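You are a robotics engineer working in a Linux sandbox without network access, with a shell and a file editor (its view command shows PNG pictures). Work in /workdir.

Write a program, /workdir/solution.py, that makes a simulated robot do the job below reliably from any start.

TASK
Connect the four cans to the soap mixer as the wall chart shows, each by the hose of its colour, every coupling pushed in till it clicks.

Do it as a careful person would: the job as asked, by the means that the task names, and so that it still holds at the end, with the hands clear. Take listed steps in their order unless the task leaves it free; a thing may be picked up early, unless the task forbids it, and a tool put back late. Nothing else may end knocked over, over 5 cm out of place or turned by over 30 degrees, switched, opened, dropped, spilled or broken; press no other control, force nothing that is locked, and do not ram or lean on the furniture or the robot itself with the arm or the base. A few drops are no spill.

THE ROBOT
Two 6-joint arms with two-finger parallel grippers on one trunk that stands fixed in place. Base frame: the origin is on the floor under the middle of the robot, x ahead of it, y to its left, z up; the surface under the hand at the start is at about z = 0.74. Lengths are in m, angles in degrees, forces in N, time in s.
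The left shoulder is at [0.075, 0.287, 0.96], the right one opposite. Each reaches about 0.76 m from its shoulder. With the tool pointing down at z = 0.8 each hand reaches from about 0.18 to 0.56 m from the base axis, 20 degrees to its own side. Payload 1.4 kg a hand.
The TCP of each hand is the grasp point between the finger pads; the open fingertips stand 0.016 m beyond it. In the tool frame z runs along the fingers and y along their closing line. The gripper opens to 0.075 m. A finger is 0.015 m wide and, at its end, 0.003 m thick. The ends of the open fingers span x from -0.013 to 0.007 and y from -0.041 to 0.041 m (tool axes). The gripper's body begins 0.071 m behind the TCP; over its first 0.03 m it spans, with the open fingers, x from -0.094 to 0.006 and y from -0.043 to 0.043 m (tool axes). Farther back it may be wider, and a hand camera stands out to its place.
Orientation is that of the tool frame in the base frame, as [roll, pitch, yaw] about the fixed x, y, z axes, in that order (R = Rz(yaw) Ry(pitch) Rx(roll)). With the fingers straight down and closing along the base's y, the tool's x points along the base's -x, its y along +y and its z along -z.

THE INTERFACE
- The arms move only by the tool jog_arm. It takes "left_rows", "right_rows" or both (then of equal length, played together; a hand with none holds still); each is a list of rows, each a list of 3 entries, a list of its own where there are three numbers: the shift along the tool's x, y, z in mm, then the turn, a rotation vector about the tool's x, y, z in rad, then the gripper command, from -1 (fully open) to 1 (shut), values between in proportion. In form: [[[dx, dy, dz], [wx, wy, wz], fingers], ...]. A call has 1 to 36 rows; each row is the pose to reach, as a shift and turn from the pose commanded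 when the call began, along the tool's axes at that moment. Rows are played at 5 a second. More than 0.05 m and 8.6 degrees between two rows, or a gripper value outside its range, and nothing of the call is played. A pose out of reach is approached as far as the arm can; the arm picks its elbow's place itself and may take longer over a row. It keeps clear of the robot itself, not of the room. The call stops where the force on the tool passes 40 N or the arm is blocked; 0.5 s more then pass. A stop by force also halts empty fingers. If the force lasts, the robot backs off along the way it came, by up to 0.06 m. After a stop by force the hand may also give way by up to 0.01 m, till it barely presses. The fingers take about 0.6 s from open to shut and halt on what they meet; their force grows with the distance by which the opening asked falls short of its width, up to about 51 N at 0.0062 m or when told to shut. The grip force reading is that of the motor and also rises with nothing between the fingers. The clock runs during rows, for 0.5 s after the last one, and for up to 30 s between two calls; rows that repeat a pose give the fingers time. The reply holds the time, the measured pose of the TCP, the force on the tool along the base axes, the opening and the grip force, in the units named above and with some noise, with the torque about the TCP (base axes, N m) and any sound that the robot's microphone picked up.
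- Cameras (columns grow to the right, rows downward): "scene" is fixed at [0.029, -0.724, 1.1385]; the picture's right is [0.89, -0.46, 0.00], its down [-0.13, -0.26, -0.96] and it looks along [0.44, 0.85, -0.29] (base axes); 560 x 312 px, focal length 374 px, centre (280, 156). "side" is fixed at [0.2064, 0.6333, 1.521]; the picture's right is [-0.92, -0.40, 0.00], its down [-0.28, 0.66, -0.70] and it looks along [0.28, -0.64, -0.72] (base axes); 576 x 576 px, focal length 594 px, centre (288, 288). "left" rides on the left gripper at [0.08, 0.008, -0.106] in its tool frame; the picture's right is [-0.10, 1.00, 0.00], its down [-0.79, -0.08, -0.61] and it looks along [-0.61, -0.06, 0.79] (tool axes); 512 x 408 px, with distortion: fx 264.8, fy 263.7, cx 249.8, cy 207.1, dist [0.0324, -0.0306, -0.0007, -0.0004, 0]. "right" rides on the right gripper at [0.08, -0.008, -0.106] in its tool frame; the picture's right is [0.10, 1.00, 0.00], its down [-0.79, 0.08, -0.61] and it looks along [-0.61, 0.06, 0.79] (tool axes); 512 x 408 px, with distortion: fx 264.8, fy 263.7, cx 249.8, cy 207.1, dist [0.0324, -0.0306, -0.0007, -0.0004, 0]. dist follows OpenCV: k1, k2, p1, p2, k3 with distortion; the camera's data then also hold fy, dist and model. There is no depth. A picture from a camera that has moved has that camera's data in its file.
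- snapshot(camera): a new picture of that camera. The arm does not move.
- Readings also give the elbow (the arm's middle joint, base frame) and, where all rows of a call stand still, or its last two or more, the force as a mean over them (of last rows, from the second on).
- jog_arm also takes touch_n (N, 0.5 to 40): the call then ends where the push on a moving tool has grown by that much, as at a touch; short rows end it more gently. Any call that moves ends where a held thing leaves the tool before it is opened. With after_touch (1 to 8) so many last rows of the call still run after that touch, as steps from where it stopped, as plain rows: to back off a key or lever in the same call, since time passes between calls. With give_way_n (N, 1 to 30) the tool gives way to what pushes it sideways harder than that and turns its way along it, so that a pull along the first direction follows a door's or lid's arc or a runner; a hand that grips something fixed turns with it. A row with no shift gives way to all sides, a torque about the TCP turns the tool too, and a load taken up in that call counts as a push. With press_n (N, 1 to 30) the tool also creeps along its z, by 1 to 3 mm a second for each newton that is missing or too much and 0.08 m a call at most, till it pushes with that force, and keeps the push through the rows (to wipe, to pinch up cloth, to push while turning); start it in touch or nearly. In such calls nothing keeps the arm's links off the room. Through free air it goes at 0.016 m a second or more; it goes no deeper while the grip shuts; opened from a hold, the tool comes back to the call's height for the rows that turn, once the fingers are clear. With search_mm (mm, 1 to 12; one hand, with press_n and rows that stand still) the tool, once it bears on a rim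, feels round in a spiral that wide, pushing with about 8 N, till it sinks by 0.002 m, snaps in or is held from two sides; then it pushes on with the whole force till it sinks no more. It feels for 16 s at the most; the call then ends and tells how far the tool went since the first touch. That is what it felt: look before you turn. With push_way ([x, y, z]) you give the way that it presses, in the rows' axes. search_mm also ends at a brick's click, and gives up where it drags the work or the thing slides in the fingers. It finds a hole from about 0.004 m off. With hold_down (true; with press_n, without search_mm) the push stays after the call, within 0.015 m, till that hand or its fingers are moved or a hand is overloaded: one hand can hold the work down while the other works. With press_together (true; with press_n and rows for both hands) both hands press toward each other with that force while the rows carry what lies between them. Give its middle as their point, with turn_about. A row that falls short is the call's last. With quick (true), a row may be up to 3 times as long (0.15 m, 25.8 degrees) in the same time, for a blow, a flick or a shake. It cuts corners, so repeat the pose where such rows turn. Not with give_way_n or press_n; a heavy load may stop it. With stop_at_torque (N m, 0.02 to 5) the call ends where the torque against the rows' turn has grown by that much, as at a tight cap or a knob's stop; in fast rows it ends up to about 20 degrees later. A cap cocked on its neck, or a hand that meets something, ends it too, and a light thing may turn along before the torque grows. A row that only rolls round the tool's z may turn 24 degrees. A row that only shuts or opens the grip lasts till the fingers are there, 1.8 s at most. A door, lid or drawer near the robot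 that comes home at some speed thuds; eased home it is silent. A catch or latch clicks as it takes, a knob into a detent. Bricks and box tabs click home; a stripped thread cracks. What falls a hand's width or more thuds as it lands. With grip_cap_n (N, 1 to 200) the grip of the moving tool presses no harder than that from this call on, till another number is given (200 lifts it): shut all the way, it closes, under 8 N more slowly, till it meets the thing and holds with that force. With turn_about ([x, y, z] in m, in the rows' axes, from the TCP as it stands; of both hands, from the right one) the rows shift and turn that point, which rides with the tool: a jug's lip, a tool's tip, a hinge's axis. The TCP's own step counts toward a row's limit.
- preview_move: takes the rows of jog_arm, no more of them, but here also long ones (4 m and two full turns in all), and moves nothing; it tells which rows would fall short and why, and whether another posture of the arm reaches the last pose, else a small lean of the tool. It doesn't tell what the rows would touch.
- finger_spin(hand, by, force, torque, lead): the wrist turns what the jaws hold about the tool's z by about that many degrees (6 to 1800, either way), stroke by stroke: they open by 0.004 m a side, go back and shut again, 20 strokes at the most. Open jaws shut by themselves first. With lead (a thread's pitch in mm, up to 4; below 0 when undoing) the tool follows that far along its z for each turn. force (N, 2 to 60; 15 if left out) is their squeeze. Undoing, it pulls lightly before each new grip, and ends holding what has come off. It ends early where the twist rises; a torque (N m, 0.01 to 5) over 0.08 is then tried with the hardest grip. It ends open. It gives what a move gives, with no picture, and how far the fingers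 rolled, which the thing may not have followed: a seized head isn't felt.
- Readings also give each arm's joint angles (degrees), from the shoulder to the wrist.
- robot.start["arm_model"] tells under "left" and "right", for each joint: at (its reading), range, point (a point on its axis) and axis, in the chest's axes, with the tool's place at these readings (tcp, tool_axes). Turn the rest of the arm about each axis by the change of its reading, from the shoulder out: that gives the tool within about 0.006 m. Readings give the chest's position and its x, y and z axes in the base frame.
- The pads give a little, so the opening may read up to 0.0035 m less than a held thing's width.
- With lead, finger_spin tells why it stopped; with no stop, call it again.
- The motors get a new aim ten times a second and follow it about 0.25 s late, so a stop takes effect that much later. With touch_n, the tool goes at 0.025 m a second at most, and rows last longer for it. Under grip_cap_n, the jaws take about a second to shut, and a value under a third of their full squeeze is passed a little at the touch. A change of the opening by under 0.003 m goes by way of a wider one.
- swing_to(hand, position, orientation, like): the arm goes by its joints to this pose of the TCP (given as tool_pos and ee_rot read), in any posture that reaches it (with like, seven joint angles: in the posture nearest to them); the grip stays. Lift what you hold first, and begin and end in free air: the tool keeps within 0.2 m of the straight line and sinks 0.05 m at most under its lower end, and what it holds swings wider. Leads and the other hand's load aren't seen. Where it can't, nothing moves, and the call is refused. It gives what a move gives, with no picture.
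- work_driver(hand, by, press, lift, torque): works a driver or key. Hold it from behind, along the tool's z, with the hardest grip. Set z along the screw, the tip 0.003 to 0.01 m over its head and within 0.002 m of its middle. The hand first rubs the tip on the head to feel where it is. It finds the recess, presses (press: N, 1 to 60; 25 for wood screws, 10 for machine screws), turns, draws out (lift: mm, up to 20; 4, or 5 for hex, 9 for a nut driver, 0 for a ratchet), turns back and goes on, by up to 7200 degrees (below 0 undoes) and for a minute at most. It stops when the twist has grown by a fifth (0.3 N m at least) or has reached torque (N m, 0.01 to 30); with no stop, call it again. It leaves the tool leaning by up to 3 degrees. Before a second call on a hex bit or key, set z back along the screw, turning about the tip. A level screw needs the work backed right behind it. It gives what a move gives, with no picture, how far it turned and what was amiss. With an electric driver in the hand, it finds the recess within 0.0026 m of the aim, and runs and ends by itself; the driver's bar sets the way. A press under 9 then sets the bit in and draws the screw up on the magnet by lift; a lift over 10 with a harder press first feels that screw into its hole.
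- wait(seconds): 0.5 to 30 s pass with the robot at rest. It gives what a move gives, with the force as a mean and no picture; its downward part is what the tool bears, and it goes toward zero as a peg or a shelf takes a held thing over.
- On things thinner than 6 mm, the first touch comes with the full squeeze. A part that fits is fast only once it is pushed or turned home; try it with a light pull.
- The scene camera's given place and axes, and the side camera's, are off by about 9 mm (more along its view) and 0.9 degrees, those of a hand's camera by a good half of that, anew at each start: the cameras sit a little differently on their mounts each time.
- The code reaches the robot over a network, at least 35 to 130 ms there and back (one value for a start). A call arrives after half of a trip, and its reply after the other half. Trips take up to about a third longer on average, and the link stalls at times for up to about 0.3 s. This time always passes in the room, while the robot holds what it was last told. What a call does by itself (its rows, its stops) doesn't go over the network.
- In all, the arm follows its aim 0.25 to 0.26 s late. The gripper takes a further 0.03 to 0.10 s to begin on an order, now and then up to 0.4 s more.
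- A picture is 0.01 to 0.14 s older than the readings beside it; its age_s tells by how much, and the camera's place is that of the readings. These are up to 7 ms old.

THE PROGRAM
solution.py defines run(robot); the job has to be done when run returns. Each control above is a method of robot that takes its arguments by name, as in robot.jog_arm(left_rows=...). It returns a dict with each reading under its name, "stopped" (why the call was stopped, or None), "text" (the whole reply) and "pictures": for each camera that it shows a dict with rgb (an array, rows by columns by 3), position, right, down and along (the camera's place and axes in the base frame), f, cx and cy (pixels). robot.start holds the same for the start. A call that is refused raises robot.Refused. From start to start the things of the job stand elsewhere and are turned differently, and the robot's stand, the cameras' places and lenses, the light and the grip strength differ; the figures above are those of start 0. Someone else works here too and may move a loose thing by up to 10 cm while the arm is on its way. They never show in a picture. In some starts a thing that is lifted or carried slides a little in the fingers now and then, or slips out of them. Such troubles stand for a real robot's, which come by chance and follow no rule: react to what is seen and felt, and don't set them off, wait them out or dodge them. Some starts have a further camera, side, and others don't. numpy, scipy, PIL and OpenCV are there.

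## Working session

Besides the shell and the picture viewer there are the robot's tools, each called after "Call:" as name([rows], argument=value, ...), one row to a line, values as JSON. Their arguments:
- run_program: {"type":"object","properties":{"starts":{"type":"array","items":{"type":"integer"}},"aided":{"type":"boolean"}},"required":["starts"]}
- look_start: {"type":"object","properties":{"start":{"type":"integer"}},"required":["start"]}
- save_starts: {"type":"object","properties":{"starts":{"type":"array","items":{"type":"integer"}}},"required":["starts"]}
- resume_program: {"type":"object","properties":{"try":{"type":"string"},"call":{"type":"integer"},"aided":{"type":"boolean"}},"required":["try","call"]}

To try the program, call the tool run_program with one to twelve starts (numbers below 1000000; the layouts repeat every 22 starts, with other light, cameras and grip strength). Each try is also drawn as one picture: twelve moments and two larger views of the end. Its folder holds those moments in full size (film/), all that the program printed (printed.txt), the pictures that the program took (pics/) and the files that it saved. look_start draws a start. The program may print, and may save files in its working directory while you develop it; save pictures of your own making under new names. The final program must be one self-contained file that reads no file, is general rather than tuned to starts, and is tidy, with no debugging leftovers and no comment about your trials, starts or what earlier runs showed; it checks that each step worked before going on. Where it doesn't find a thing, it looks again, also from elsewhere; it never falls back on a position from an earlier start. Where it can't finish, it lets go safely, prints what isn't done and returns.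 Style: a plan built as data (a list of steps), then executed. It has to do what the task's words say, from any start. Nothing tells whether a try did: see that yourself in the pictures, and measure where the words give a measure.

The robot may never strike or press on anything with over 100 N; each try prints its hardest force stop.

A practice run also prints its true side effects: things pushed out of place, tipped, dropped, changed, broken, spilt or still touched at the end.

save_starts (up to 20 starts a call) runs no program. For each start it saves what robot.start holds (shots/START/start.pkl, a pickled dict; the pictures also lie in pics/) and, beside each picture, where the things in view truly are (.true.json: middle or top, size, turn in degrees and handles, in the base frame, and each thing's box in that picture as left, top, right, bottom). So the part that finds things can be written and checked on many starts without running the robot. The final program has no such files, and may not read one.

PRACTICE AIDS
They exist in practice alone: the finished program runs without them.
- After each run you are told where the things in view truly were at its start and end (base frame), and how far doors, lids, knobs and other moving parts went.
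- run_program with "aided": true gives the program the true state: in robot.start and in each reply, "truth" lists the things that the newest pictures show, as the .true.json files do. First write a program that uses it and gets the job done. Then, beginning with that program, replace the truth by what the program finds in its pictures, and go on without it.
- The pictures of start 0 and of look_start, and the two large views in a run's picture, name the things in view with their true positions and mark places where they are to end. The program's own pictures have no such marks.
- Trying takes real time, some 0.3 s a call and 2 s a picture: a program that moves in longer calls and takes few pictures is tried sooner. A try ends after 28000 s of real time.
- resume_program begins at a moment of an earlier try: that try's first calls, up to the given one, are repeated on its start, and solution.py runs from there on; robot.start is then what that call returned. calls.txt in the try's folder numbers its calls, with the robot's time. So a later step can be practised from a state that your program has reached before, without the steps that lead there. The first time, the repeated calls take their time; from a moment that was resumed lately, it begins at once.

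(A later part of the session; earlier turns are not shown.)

View /workdir/view/a.png

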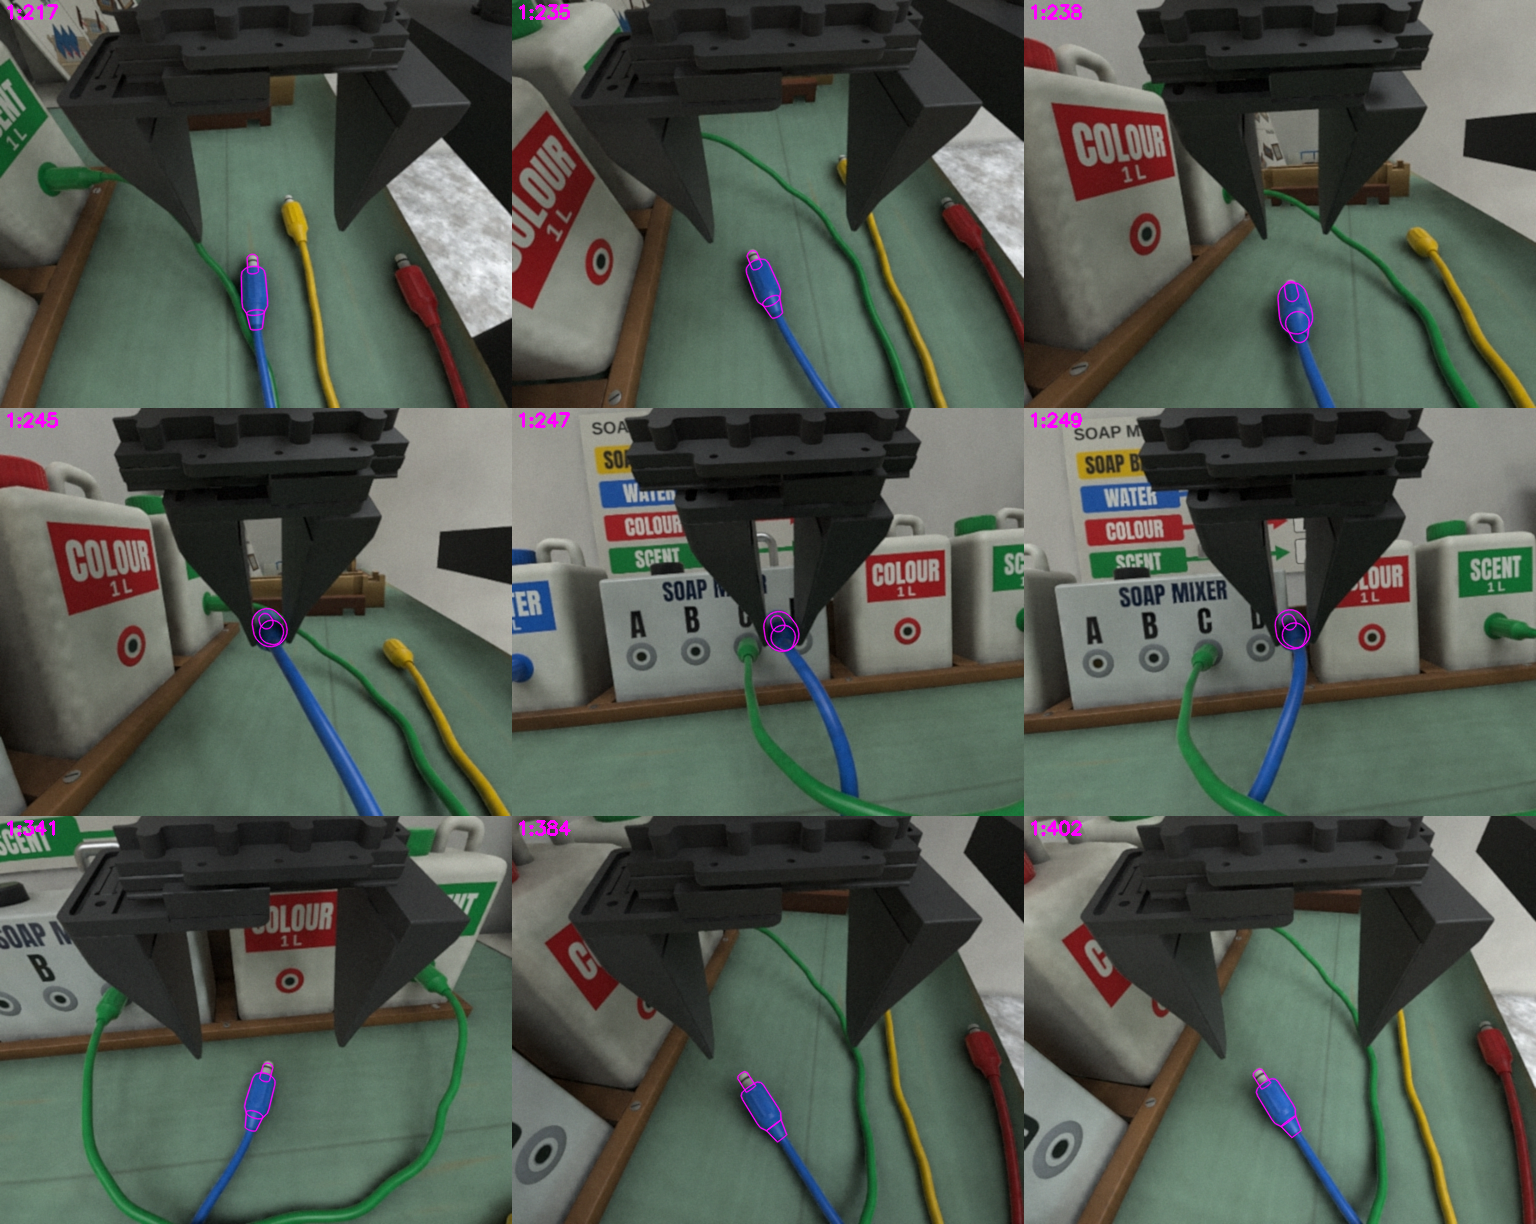

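```bash
cd /workdir && wc -l src/* && cat src/00_head.py src/10_geometry.py
```

```text
   42 src/00_head.py
  179 src/10_geometry.py
  139 src/20_vision.py
  130 src/22_couplings.py
   48 src/24_chart.py
  192 src/30_arm.py
  117 src/40_room.py
   30 src/45_push.py
  342 src/50_job.py
   34 src/60_run.py
 1253 total
"""Connects the four cans to the soap mixer, each by the hose of its colour, as the wall chart shows.

Lengths are in m and angles in rad. A pose is a pair (position, axes) in the base frame.
"""
import itertools
from dataclasses import dataclass

import cv2
import numpy as np
from scipy.spatial.transform import Rotation

DEG = np.pi / 180
UP = np.array([0.0, 0.0, 1.0])
BENCH_Z = 0.74

# Hue and its tolerance (degrees) and least saturation of each hose.
COLOURS = {"yellow": (49, 13, 0.52), "blue": (216, 16, 0.42), "red": (358, 11, 0.42), "green": (138, 16, 0.43)}

# The rack's frame: x into the front faces, y to the left of the mixer's middle, z up from the bench.
PORT_Y = (0.315, 0.185, 0.075, 0.025, -0.025, -0.075, -0.185, -0.315)
PORT_Z = 0.055
CAN_PORTS, MIXER_PORTS = (0, 1, 6, 7), (2, 3, 4, 5)
WALL_X = 0.21

# A coupling's outline as (place along its axis, radius), from its middle towards the nipple.
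RADIUS, SHOULDER, NIPPLE_END = 0.009, 0.0135, 0.0265
BODY = ((0.0145, 0.007), (0.013, 0.0086), (0.0105, 0.0091), (-0.009, 0.0091), (-0.0125, 0.0087), (-0.0165, 0.0062))
TAPER = ((-0.0165, 0.0062), (-0.0265, 0.004))
HOSE_END = ((-0.0265, 0.0028), (-0.04, 0.0028))
NIPPLE = ((SHOULDER, 0.0041), (0.025, 0.0041), (NIPPLE_END, 0.003))

FULL_OPENING = 0.075
FINGERTIP = np.array([0.007, 0.0, 0.016])
# A finger's outline as (x, z) in the tool frame and its thickness there.
FINGER = np.array([(7, 16, 3), (-3, 16, 3), (-20, -3, 5), (-40, -24, 9), (-60, -37, 14), (-78, -42, 16),
                   (-94, -46, 18), (7, -12, 7), (7, -50, 23), (7, -66, 23)]) / 1000


class Failed(Exception):
    """A step did not work."""


# ---------------------------------------------------------------- geometry

def unit(v):
    return np.asarray(v, float) / np.linalg.norm(v)


def rot(vector):
    return cv2.Rodrigues(np.asarray(vector, float))[0]


def rotvec(matrix):
    return Rotation.from_matrix(matrix).as_rotvec()


def cross(a, b):
    return np.array([a[1] * b[2] - a[2] * b[1], a[2] * b[0] - a[0] * b[2], a[0] * b[1] - a[1] * b[0]])


def wrap(angle):
    return (angle + np.pi) % (2 * np.pi) - np.pi


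def level(heading):
    return np.array([np.cos(heading), np.sin(heading), 0.0])


def heading_of(way):
    return np.arctan2(way[1], way[0])


def turn_between(a, b, axis):
    return np.arctan2(cross(a, b) @ axis, a @ b - (a @ axis) * (b @ axis))


def solve(misses, start, rounds=5, outlier=3.0):
    """The likeliest unknowns, where they and their misses are given in standard deviations (Gauss-Newton)."""
    values = np.array(start, float)
    steps = 1e-3 * np.eye(len(values))
    for number in range(rounds):
        now = misses(values)
        slopes = np.column_stack([misses(values + step) - now for step in steps]) / 1e-3
        weighted = slopes.T / (1 + (now / outlier) ** 2 * (number >= rounds - 3))
        values -= np.linalg.solve(weighted @ slopes + np.eye(len(values)), weighted @ now + values)
    return values


FINGERS_DOWN = np.diag([-1.0, 1.0, -1.0])


def tool_axes(heading, tilt, roll=0.0):
    """Fingers raised from straight down by tilt towards heading, then rolled about that heading."""
    return rot([0, 0, heading]) @ rot([roll, 0, 0]) @ rot([0, -tilt, 0]) @ FINGERS_DOWN


class Kinematics:
    """Forward and inverse kinematics of one arm, from the model that the robot gives."""
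    JOINTS = [0, 1, 3, 4, 5, 6]

    def __init__(self, start, side):
        model = start["arm_model"][side]
        origin, chest = np.array(start["chest position"]), np.array(start["chest axes"])
        self.at = np.radians(model["at"])[self.JOINTS]
        self.limits = np.radians(model["range"])[self.JOINTS]
        self.point = origin + np.array(model["point"])[self.JOINTS] @ chest
        self.axis = np.array([unit(a) for a in np.array(model["axis"])[self.JOINTS] @ chest])
        self.tcp = origin + np.array(model["tcp"]) @ chest
        self.axes = Rotation.from_matrix((np.array(model["tool_axes"]) @ chest).T).as_matrix()
        self.wrist = self.point[5] + self.axis[5] * ((self.point[4] - self.point[5]) @ self.axis[5])
        self.wrist_in_tool = self.axes.T @ (self.wrist - self.tcp)
        self.base_shift = np.zeros(3)

    def chain(self, joints):
        """The tool's position and axes, and a point and the axis of each joint."""
        turn, shift, points, axes = np.eye(3), self.base_shift, [], []
        for point, axis, change in zip(self.point, self.axis, joints - self.at):
            points.append(turn @ point + shift)
            axes.append(turn @ axis)
            step = rot(axis * change)
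            turn, shift = turn @ step, turn @ (point - step @ point) + shift
        return turn @ self.tcp + shift, turn @ self.axes, points, axes

    def forward(self, joints):
        return self.chain(joints)[:2]

    def inverse(self, pose):
        """The joint angles with the elbow up, or None where the pose is too far away."""
        point, axis = self.point, self.axis
        wrist = pose[0] + pose[1] @ self.wrist_in_tool - self.base_shift
        swivel = turn_between(cross(axis[1], UP), wrist - point[0], axis[0])
        back = rot(-axis[0] * swivel)
        wrist, rest = point[0] + back @ (wrist - point[0]), back @ pose[1] @ self.axes.T
        pitch = turn_between(axis[5], rest @ axis[5], axis[1])
        pitched = rot(axis[1] * pitch)
        yaw = turn_between(axis[5], pitched.T @ rest @ axis[5], axis[4])
        roll = turn_between(axis[4], rot(-axis[4] * yaw) @ pitched.T @ rest @ axis[4], axis[5])
        goal = wrist - pitched @ (self.wrist - point[3]) - point[1]
        upper, fore = point[2] - point[1], point[3] - point[2]
        cosine = (goal @ goal - upper @ upper - fore @ fore) / (2 * np.sqrt((upper @ upper) * (fore @ fore)))
        if abs(cosine) > 0.96:
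            return None
        elbow = np.arccos(cosine) - turn_between(upper, fore, axis[1])
        shoulder = turn_between(upper + rot(axis[1] * elbow) @ fore, goal, axis[1])
        middle = self.limits.mean(1)
        return middle + wrap(self.at + [swivel, shoulder, elbow, pitch - shoulder - elbow, yaw, roll] - middle)

    def margin(self, joints):
        return np.minimum(joints - self.limits[:, 0], self.limits[:, 1] - joints).min()


class Rack:
    """The tray with the cans and the mixer, standing at (x, y, z, heading)."""

    def __init__(self, place):
        self.origin, self.heading = np.array(place[:3]), place[3]
        self.axes = rot([0, 0, self.heading])
        self.inward = self.axes[:, 0]

    def point(self, x, y, z):
        return self.origin + np.stack(np.broadcast_arrays(x, y, z), -1) @ self.axes.T

    def local(self, points):
        return (points - self.origin) @ self.axes

    def port(self, index):
        return self.point(0.0, PORT_Y[index], PORT_Z)

    def seat(self, index):
        """A coupling that is home in that port."""
        return Coupling(self.port(index) - SHOULDER * self.inward, self.inward)


@dataclass
class Coupling:
    """A coupling's middle and the way in which its nipple points."""
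    centre: np.ndarray
    axis: np.ndarray

    def along(self, distance):
        return self.centre + distance * self.axis

    def moved(self, shift):
        return Coupling(self.centre + shift, self.axis)

    def frame(self, up=UP):
        side = unit(cross(up, self.axis))
        return np.column_stack([self.axis, side, cross(self.axis, side)])

    def surface(self, outline):
        angles = np.arange(0, 360, 15) * DEG
        points = [(place, radius * np.cos(a), radius * np.sin(a)) for place, radius in outline for a in angles]
        return self.centre + np.array(points) @ self.frame().T

    def seen_from(self, pose):
        return Coupling((self.centre - pose[0]) @ pose[1], self.axis @ pose[1])

    def carried_to(self, pose):
        return Coupling(pose[0] + pose[1] @ self.centre, pose[1] @ self.axis)


def hold_of(tilt, roll=0.0, way=1, ahead=0.0105):
    """A coupling in the tool frame, as fingers at that tilt and roll take it from the bench.

    Its nipple points away from the camera (way 1) or towards it (-1); its middle lies ahead of the fingertips.
    """
    forward, down = np.array([-np.cos(tilt), 0, np.sin(tilt)]), np.array([np.sin(tilt), 0, np.cos(tilt)])
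    depth = (0.008 - 0.01 * abs(np.sin(roll))) / np.cos(roll) + min(0.01 * np.sin(tilt), 0)
    return Coupling(FINGERTIP - depth * down + ahead * forward, way * forward)


def pose_for(held, goal, roll=0.0):
    """The tool's pose that brings a held coupling to goal, with the hand rolled about it from upright."""
    axes = goal.frame() @ rot([roll, 0, 0]) @ held.frame(-UP).T
    return goal.centre - axes @ held.centre, axes


def shifted(pose, shift):
    return pose[0] + shift, pose[1]
```

```bash
cd /workdir && cat src/20_vision.py src/22_couplings.py
```

```text
# ---------------------------------------------------------------- pictures

class View:
    """A picture with its camera's place and lens."""

    def __init__(self, picture):
        self.rgb = np.ascontiguousarray(picture["rgb"], np.float32)
        self.position = np.array(picture["position"], float)
        self.axes = Rotation.from_matrix(np.array([picture[k] for k in ("right", "down", "along")]).T).as_matrix()
        self.focal = np.array([picture["f"], picture.get("fy", picture["f"])], float)
        self.middle = np.array([picture["cx"], picture["cy"]], float)
        self.dist = np.array(picture.get("dist", np.zeros(5)), float)
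        self.hidden = np.zeros(self.rgb.shape[:2], np.uint8)
        self.smooth = cv2.GaussianBlur(self.rgb, (0, 0), 0.7)
        hue, saturation, value = cv2.split(cv2.cvtColor(self.smooth, cv2.COLOR_RGB2HSV))
        self.masks = {colour: (abs(wrap((hue - h) * DEG)) < spread * DEG) & (saturation > least) & (value > 35)
                      for colour, (h, spread, least) in COLOURS.items()}
        grey = self.rgb.min(2)
        self.metal = np.clip(4 * (grey / (cv2.medianBlur(np.uint8(grey), 31) + 5.0) - 1.1), 0, 1) * (saturation < 0.35)

    def other_hoses(self, colour):
        others = np.any([mask for name, mask in self.masks.items() if name != colour], 0)
        return cv2.dilate(np.uint8(others), np.ones((3, 3)))

    def distort(self, flat):
        x, y = flat[..., 0], flat[..., 1]
        k1, k2, p1, p2, k3 = self.dist
        r2 = np.minimum(x * x + y * y, 2.0)
        gain = 1 + r2 * (k1 + r2 * (k2 + r2 * k3)) + np.clip(2 * (p1 * y + p2 * x), -0.1, 0.1)
        return np.stack([x * gain + p2 * r2, y * gain + p1 * r2], -1)

    def pixel(self, points):
        seen = (np.asarray(points) - self.position) @ self.axes
        return self.distort(seen[..., :2] / np.maximum(seen[..., 2:], 0.01)) * self.focal + self.middle

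    def on_plane(self, pixels, point, normal):
        """Where the rays through these pixels meet a plane."""
        flat = goal = (np.asarray(pixels, float) - self.middle) / self.focal
        for _ in range(4):
            flat = flat + goal - self.distort(flat)
        rays = flat @ self.axes[:, :2].T + self.axes[:, 2]
        return self.position + rays * (((point - self.position) @ normal) / (rays @ normal))[..., None]

    def scale(self, point):
        """Pixels per metre at that point."""
        return self.focal[0] / np.maximum((point - self.position) @ self.axes[:, 2], 0.01)

    def at(self, image, pixels, outside=0.0):
        pixels = np.asarray(pixels, np.float32)
        return cv2.remap(np.asarray(image, np.float32), pixels[..., 0], pixels[..., 1], cv2.INTER_LINEAR,
                         borderValue=outside)

    def sample(self, image, points, outside=0.0):
        return self.at(image, self.pixel(points), outside)

    def shows(self, points):
        """Which of these points are in the picture and not behind the camera's own gripper."""
        return self.sample(self.hidden, np.reshape(points, (1, -1, 3)), 1.0)[0] < 0.5


def best_match(scores):
    """The highest score and its (column, row), between the pixels."""
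    row, column = np.unravel_index(scores.argmax(), scores.shape)
    place = np.array([column, row], float)
    for k, line in enumerate((scores[row, max(column - 1, 0):column + 2], scores[max(row - 1, 0):row + 2, column])):
        if len(line) == 3:
            place[k] += 0.5 * (line[2] - line[0]) / (2 * line[1] - line[0] - line[2] + 1e-9)
    return scores[row, column], place


def guess_rack(views):
    """Roughly the rack's place and each can's colour, by a vote of the coloured caps and labels in all views."""
    step = 0.01
    x, y = np.meshgrid(np.arange(-0.3, 1.2, step), np.arange(-1.1, 1.1, step))
    votes = {}
    for colour, (depth, height) in itertools.product(COLOURS, ((0.0, 0.11), (0.042, 0.16))):
        points = np.dstack([x, y, np.full_like(x, BENCH_Z + height)])
        seen = [v.sample(cv2.morphologyEx(np.uint8(v.masks[colour]), cv2.MORPH_OPEN, np.ones((3, 3))), points)
                for v in views]
        votes[colour, depth] = sum(np.minimum(cv2.GaussianBlur(s, (0, 0), 2.0), 0.6) ** 0.7 for s in seen)
    within_reach = (np.hypot(x, y) > 0.3) & (np.hypot(x, y) < 0.8)
    best = (-1.0, None, None)
    for heading in np.arange(-90, 91, 3) * DEG:
        support = {}
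        for port, ((colour, depth), vote) in itertools.product(CAN_PORTS, votes.items()):
            shift = rot([0, 0, heading]) @ [depth, PORT_Y[port] + depth / 2, 0] / step
            moved = cv2.warpAffine(vote, np.array([[1, 0, -shift[0]], [0, 1, -shift[1]]]), x.shape[::-1])
            support[port, colour] = support.get((port, colour), 0) + moved
        support = {key: np.sqrt(vote) for key, vote in support.items()}
        facing = within_reach & (x * np.cos(heading) + y * np.sin(heading) > 0.3)
        for order in itertools.permutations(COLOURS):
            total = sum(support[key] for key in zip(CAN_PORTS, order)) * facing
            k = total.argmax()
            if total.flat[k] > best[0]:
                best = (total.flat[k], [x.flat[k], y.flat[k], BENCH_Z, heading], dict(zip(CAN_PORTS, order)))
    return best[1:]


def find_port(view, rack, index, reach, colour=None):
    """The pixel of a free port's middle within reach of where it is expected, or None."""
    step, half, port = 0.0007, 22, rack.port(index)
    span = np.arange(-half - int(reach / step), half + int(reach / step) + 1) * step
    points = rack.point(0.0, PORT_Y[index] + span[None, :], PORT_Z + span[:, None])
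    if not view.shows(points[::half, ::half]).any() or unit(port - view.position) @ rack.inward < 0.35:
        return None
    pixels = view.pixel(points)
    face, tint = view.at(view.rgb, pixels).min(2), view.at(view.masks[colour], pixels) if colour else None
    matches = []
    for size in np.exp(np.arange(-int(reach / 0.022), int(reach / 0.022) + 1) * 0.06):
        radius = np.hypot(*np.mgrid[-half:half + 1, -half:half + 1]) * step / size
        pattern = np.select([radius < 0.0042, radius < 0.0075, radius < 0.013], [0.2, 0.9, 0.2 if colour else 0.7], 1.0)
        pattern = cv2.GaussianBlur(np.float32(pattern), (0, 0), 0.9 / view.scale(port) / step)
        scores = cv2.matchTemplate(face, pattern, cv2.TM_CCOEFF_NORMED)
        if colour:
            band = np.float32(abs(radius - 0.0103) < 0.0015)
            scores *= cv2.matchTemplate(tint, band / band.sum(), cv2.TM_CCORR) > 0.2
        matches.append(best_match(scores))
    score, place = max(matches, key=lambda match: match[0])
    aside, above = span[half] + place * step
    if score < 0.8 or max(abs(aside), abs(above)) > reach - 2 * step:
        return None
    return view.pixel(rack.point(0.0, PORT_Y[index] + aside, PORT_Z + above))


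def find_fingertip(brightness, guess):
    """The pixel at the end of a dark finger before a bright background, or None."""
    zoom, left, top = 8, int(guess[0]) - 35, int(guess[1]) - 35
    patch = cv2.resize(brightness[top:top + 80, left:left + 70], None, fx=zoom, fy=zoom)
    dark = np.uint8(patch < (np.percentile(patch, 3) + np.percentile(patch, 75)) / 2)
    count, labels, stats, _ = cv2.connectedComponentsWithStats(dark)
    if count < 2:
        return None
    rows, columns = np.nonzero(labels == 1 + stats[1:, cv2.CC_STAT_AREA].argmax())
    end = columns[rows < rows.min() + 1.5 * zoom]
    if rows.min() == 0 or rows.max() < len(patch) - 1 or not 2.5 * zoom < np.ptp(end) < 10 * zoom:
        return None
    return np.array([left + (end.mean() + 0.5) / zoom - 0.5, top + rows.min() / zoom - 0.5])


def outline_in(view, coupling, part):
    """The outline of a part of a coupling as pixels and as the points on it that they show."""
    points = coupling.surface(part)
    pixels = view.pixel(points)
    corners = cv2.convexHull(np.float32(pixels), returnPoints=False)[:, 0]
    return pixels[corners], points[corners]


def match_coupling(view, colour, point):
    """The level coupling near that point that fits the picture best, after its score (1 at best)."""
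    scale, middle = view.scale(point), np.round(view.pixel(point))
    half, reach = int(0.05 * scale), int(0.014 * scale) + 1
    span = np.arange(-half - reach, half + reach + 1)
    pixels = middle + np.dstack(np.meshgrid(span, span))
    own = view.at(view.masks[colour], pixels)
    covered = view.at(view.hidden | view.other_hoses(colour), pixels, 1.0)
    evidence, metal = np.maximum(own, 0.4 * covered), view.at(view.metal, pixels)
    brush = cv2.getStructuringElement(cv2.MORPH_ELLIPSE, (2 * int(0.004 * scale) + 3,) * 2)
    matches = []
    for heading in np.arange(0, 360, 10) * DEG:
        parts = np.zeros((4, 2 * half + 1, 2 * half + 1), np.float32)
        for canvas, part in zip(parts, (BODY, TAPER, HOSE_END, NIPPLE)):
            corners = outline_in(view, Coupling(point, level(heading)), part)[0] - middle + half
            cv2.fillConvexPoly(canvas, np.int32(corners * 16), 1.0, shift=4)
        inside, solid = parts[:3].max(0), parts[:2].max(0)
        around, nipple = cv2.dilate(parts[[0, 1, 3]].max(0), brush) * (1 - inside), parts[3] * (1 - solid)
        scores = cv2.matchTemplate(evidence, inside / inside.sum() - 1.5 * around / around.sum(), cv2.TM_CCORR)
        scores += 0.3 * cv2.matchTemplate(metal, nipple / max(nipple.sum(), parts[3].sum() / 2), cv2.TM_CCORR)
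        matches.append((*best_match(scores), heading))
    score, place, heading = max(matches, key=lambda match: match[0])
    return score / 1.3, Coupling(view.on_plane(view.pixel(point) + place - reach, point, UP), level(heading))


def find_couplings(view, colour, possible):
    """The couplings of that colour near the bench, at places that are possible, the likeliest first."""
    mask = np.uint8(view.masks[colour])
    bridged = cv2.morphologyEx(mask, cv2.MORPH_CLOSE, np.ones((13, 13))) & view.other_hoses(colour)
    thickness = cv2.distanceTransform(cv2.morphologyEx(mask | bridged, cv2.MORPH_CLOSE, np.ones((3, 3))), cv2.DIST_L2, 5)
    rows, columns = np.nonzero((thickness > 2) & (thickness >= cv2.dilate(thickness, np.ones((7, 7)))))
    points = view.on_plane(np.column_stack([columns, rows]), (BENCH_Z + RADIUS) * UP, UP)
    radii = thickness[rows, columns] / view.scale(points)
    tried, found = [], []
    for k in np.argsort(abs(radii - RADIUS)):
        if 0.0052 < radii[k] < 0.016 and possible(points[k]) and len(tried) < 8:
            if all(np.linalg.norm(points[k] - point) > 0.015 for point in tried):
                tried.append(points[k])
                found.append(match_coupling(view, colour, points[k]))
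    couplings = []
    for score, coupling in sorted(found, key=lambda match: -match[0]):
        if score > 0.5 and all(np.linalg.norm(coupling.centre - other.centre) > 0.03 for other in couplings):
            couplings.append(coupling)
    return couplings


def visible_outline(view, coupling):
    """Points spread over the visible outline of a coupling's coloured part, and their normals in the picture."""
    outlines = [outline_in(view, coupling, part) for part in (BODY, TAPER, HOSE_END)]
    points, normals = [], []
    for k, (pixels, corners) in enumerate(outlines[:2]):
        others = [np.float32(other) for j, (other, _) in enumerate(outlines) if j != k]
        sides = np.roll(pixels, -1, 0) - pixels
        lengths = np.linalg.norm(sides, axis=1)
        ends = np.cumsum(lengths)
        for run in np.arange(0, ends[-1], 0.0015 * view.scale(coupling.centre)):
            n = np.searchsorted(ends, run)
            share = 1 - (ends[n] - run) / lengths[n]
            if all(cv2.pointPolygonTest(other, tuple(pixels[n] + share * sides[n]), True) < -1 for other in others):
                points.append(corners[n] + share * (corners[(n + 1) % len(corners)] - corners[n]))
                normals.append([sides[n, 1], -sides[n, 0]] / lengths[n])
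    return np.array(points), np.array(normals)


def edge_strengths(view, colour, pixels, normals):
    """From 0 to 1, how clearly a thing of that colour ends at these pixels, looking along the normals."""
    inside, outside = (np.log(view.at(view.smooth, pixels + side * normals) + 20) for side in (-1.0, 1.0))
    tint = cv2.cvtColor(np.float32([[[COLOURS[colour][0], 1, 1]]]), cv2.COLOR_HSV2RGB)[0, 0]
    tint = unit(tint - tint.mean())
    strength = np.maximum((inside - outside) @ tint + 0.2 * np.linalg.norm(inside - outside, axis=-1), 0)
    within = np.log(view.at(view.smooth, pixels - 2.5 * normals) + 20)
    strength *= np.clip(within @ tint / 0.2, 0, 1) * (1 - view.at(view.hidden, pixels, 1.0))
    return strength / (strength + 0.15)


def sharpen_edges(view, pixels, normals):
    """Moves edge pixels along their normals to where the colour changes fastest."""
    offsets = np.arange(-1.5, 2.1, 0.25)
    colours = view.at(view.smooth, pixels[:, None] + offsets[:, None] * normals[:, None])
    change = np.linalg.norm(colours[:, 4:] - colours[:, :-4], axis=2) ** 8.0 + 1e-9
    return pixels + (change @ offsets[2:-2] / change.sum(1))[:, None] * normals


def align_coupling(view, colour, coupling, reach):
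    """The shift across the view, within reach, that lays a coupling's outline best on the picture's edges."""
    points, normals = visible_outline(view, coupling)
    span = np.arange(-12, 13) / 12 * reach * view.scale(coupling.centre)
    shifts = np.dstack(np.meshgrid(span, span)).reshape(-1, 1, 2)
    best = shifts[edge_strengths(view, colour, view.pixel(points) + shifts, normals).mean(1).argmax(), 0]
    return view.on_plane(view.pixel(coupling.centre) + best, coupling.centre,
                         coupling.centre - view.position) - coupling.centre


def fit_coupling(view, colour, guess, spread, reach, up=UP):
    """Fits a coupling's outline to a view. Returns the coupling and the share of its outline that is borne out.

    spread tells how far it may differ from the guess: along, across, up, in heading and in pitch.
    """
    frame, spread = guess.frame(up), np.array(spread)

    def unpack(scaled):
        values = scaled * spread
        return Coupling(guess.centre + frame @ values[:3], frame @ rot([0, -values[4], values[3]])[:, 0])

    def misses(scaled):
        moved = unpack(scaled)
        return ((view.pixel(moved.centre + local @ moved.frame().T) - edges) * normals).sum(1)

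    scaled = np.r_[align_coupling(view, colour, guess, reach) @ frame, 0, 0] / spread
    for width in (4, 3, 3, 2, 2, 2):
        coupling = unpack(scaled)
        points, normals = visible_outline(view, coupling)
        local, offsets = (points - coupling.centre) @ coupling.frame(), np.linspace(-width, width, 33)
        lines = view.pixel(points)[:, None] + offsets[:, None] * normals[:, None]
        strengths = edge_strengths(view, colour, lines, normals[:, None])
        best, strength = strengths.argmax(1), strengths.max(1)
        edges = sharpen_edges(view, lines[np.arange(len(lines)), best], normals)
        clear = (abs(offsets[best]) < width) & (strength > 0.2)
        scaled = solve(lambda values: 2 * strength * clear * misses(values), scaled, 2, 0.35 * width)
    return unpack(scaled), np.mean(clear & (abs(misses(scaled)) < 1))
```

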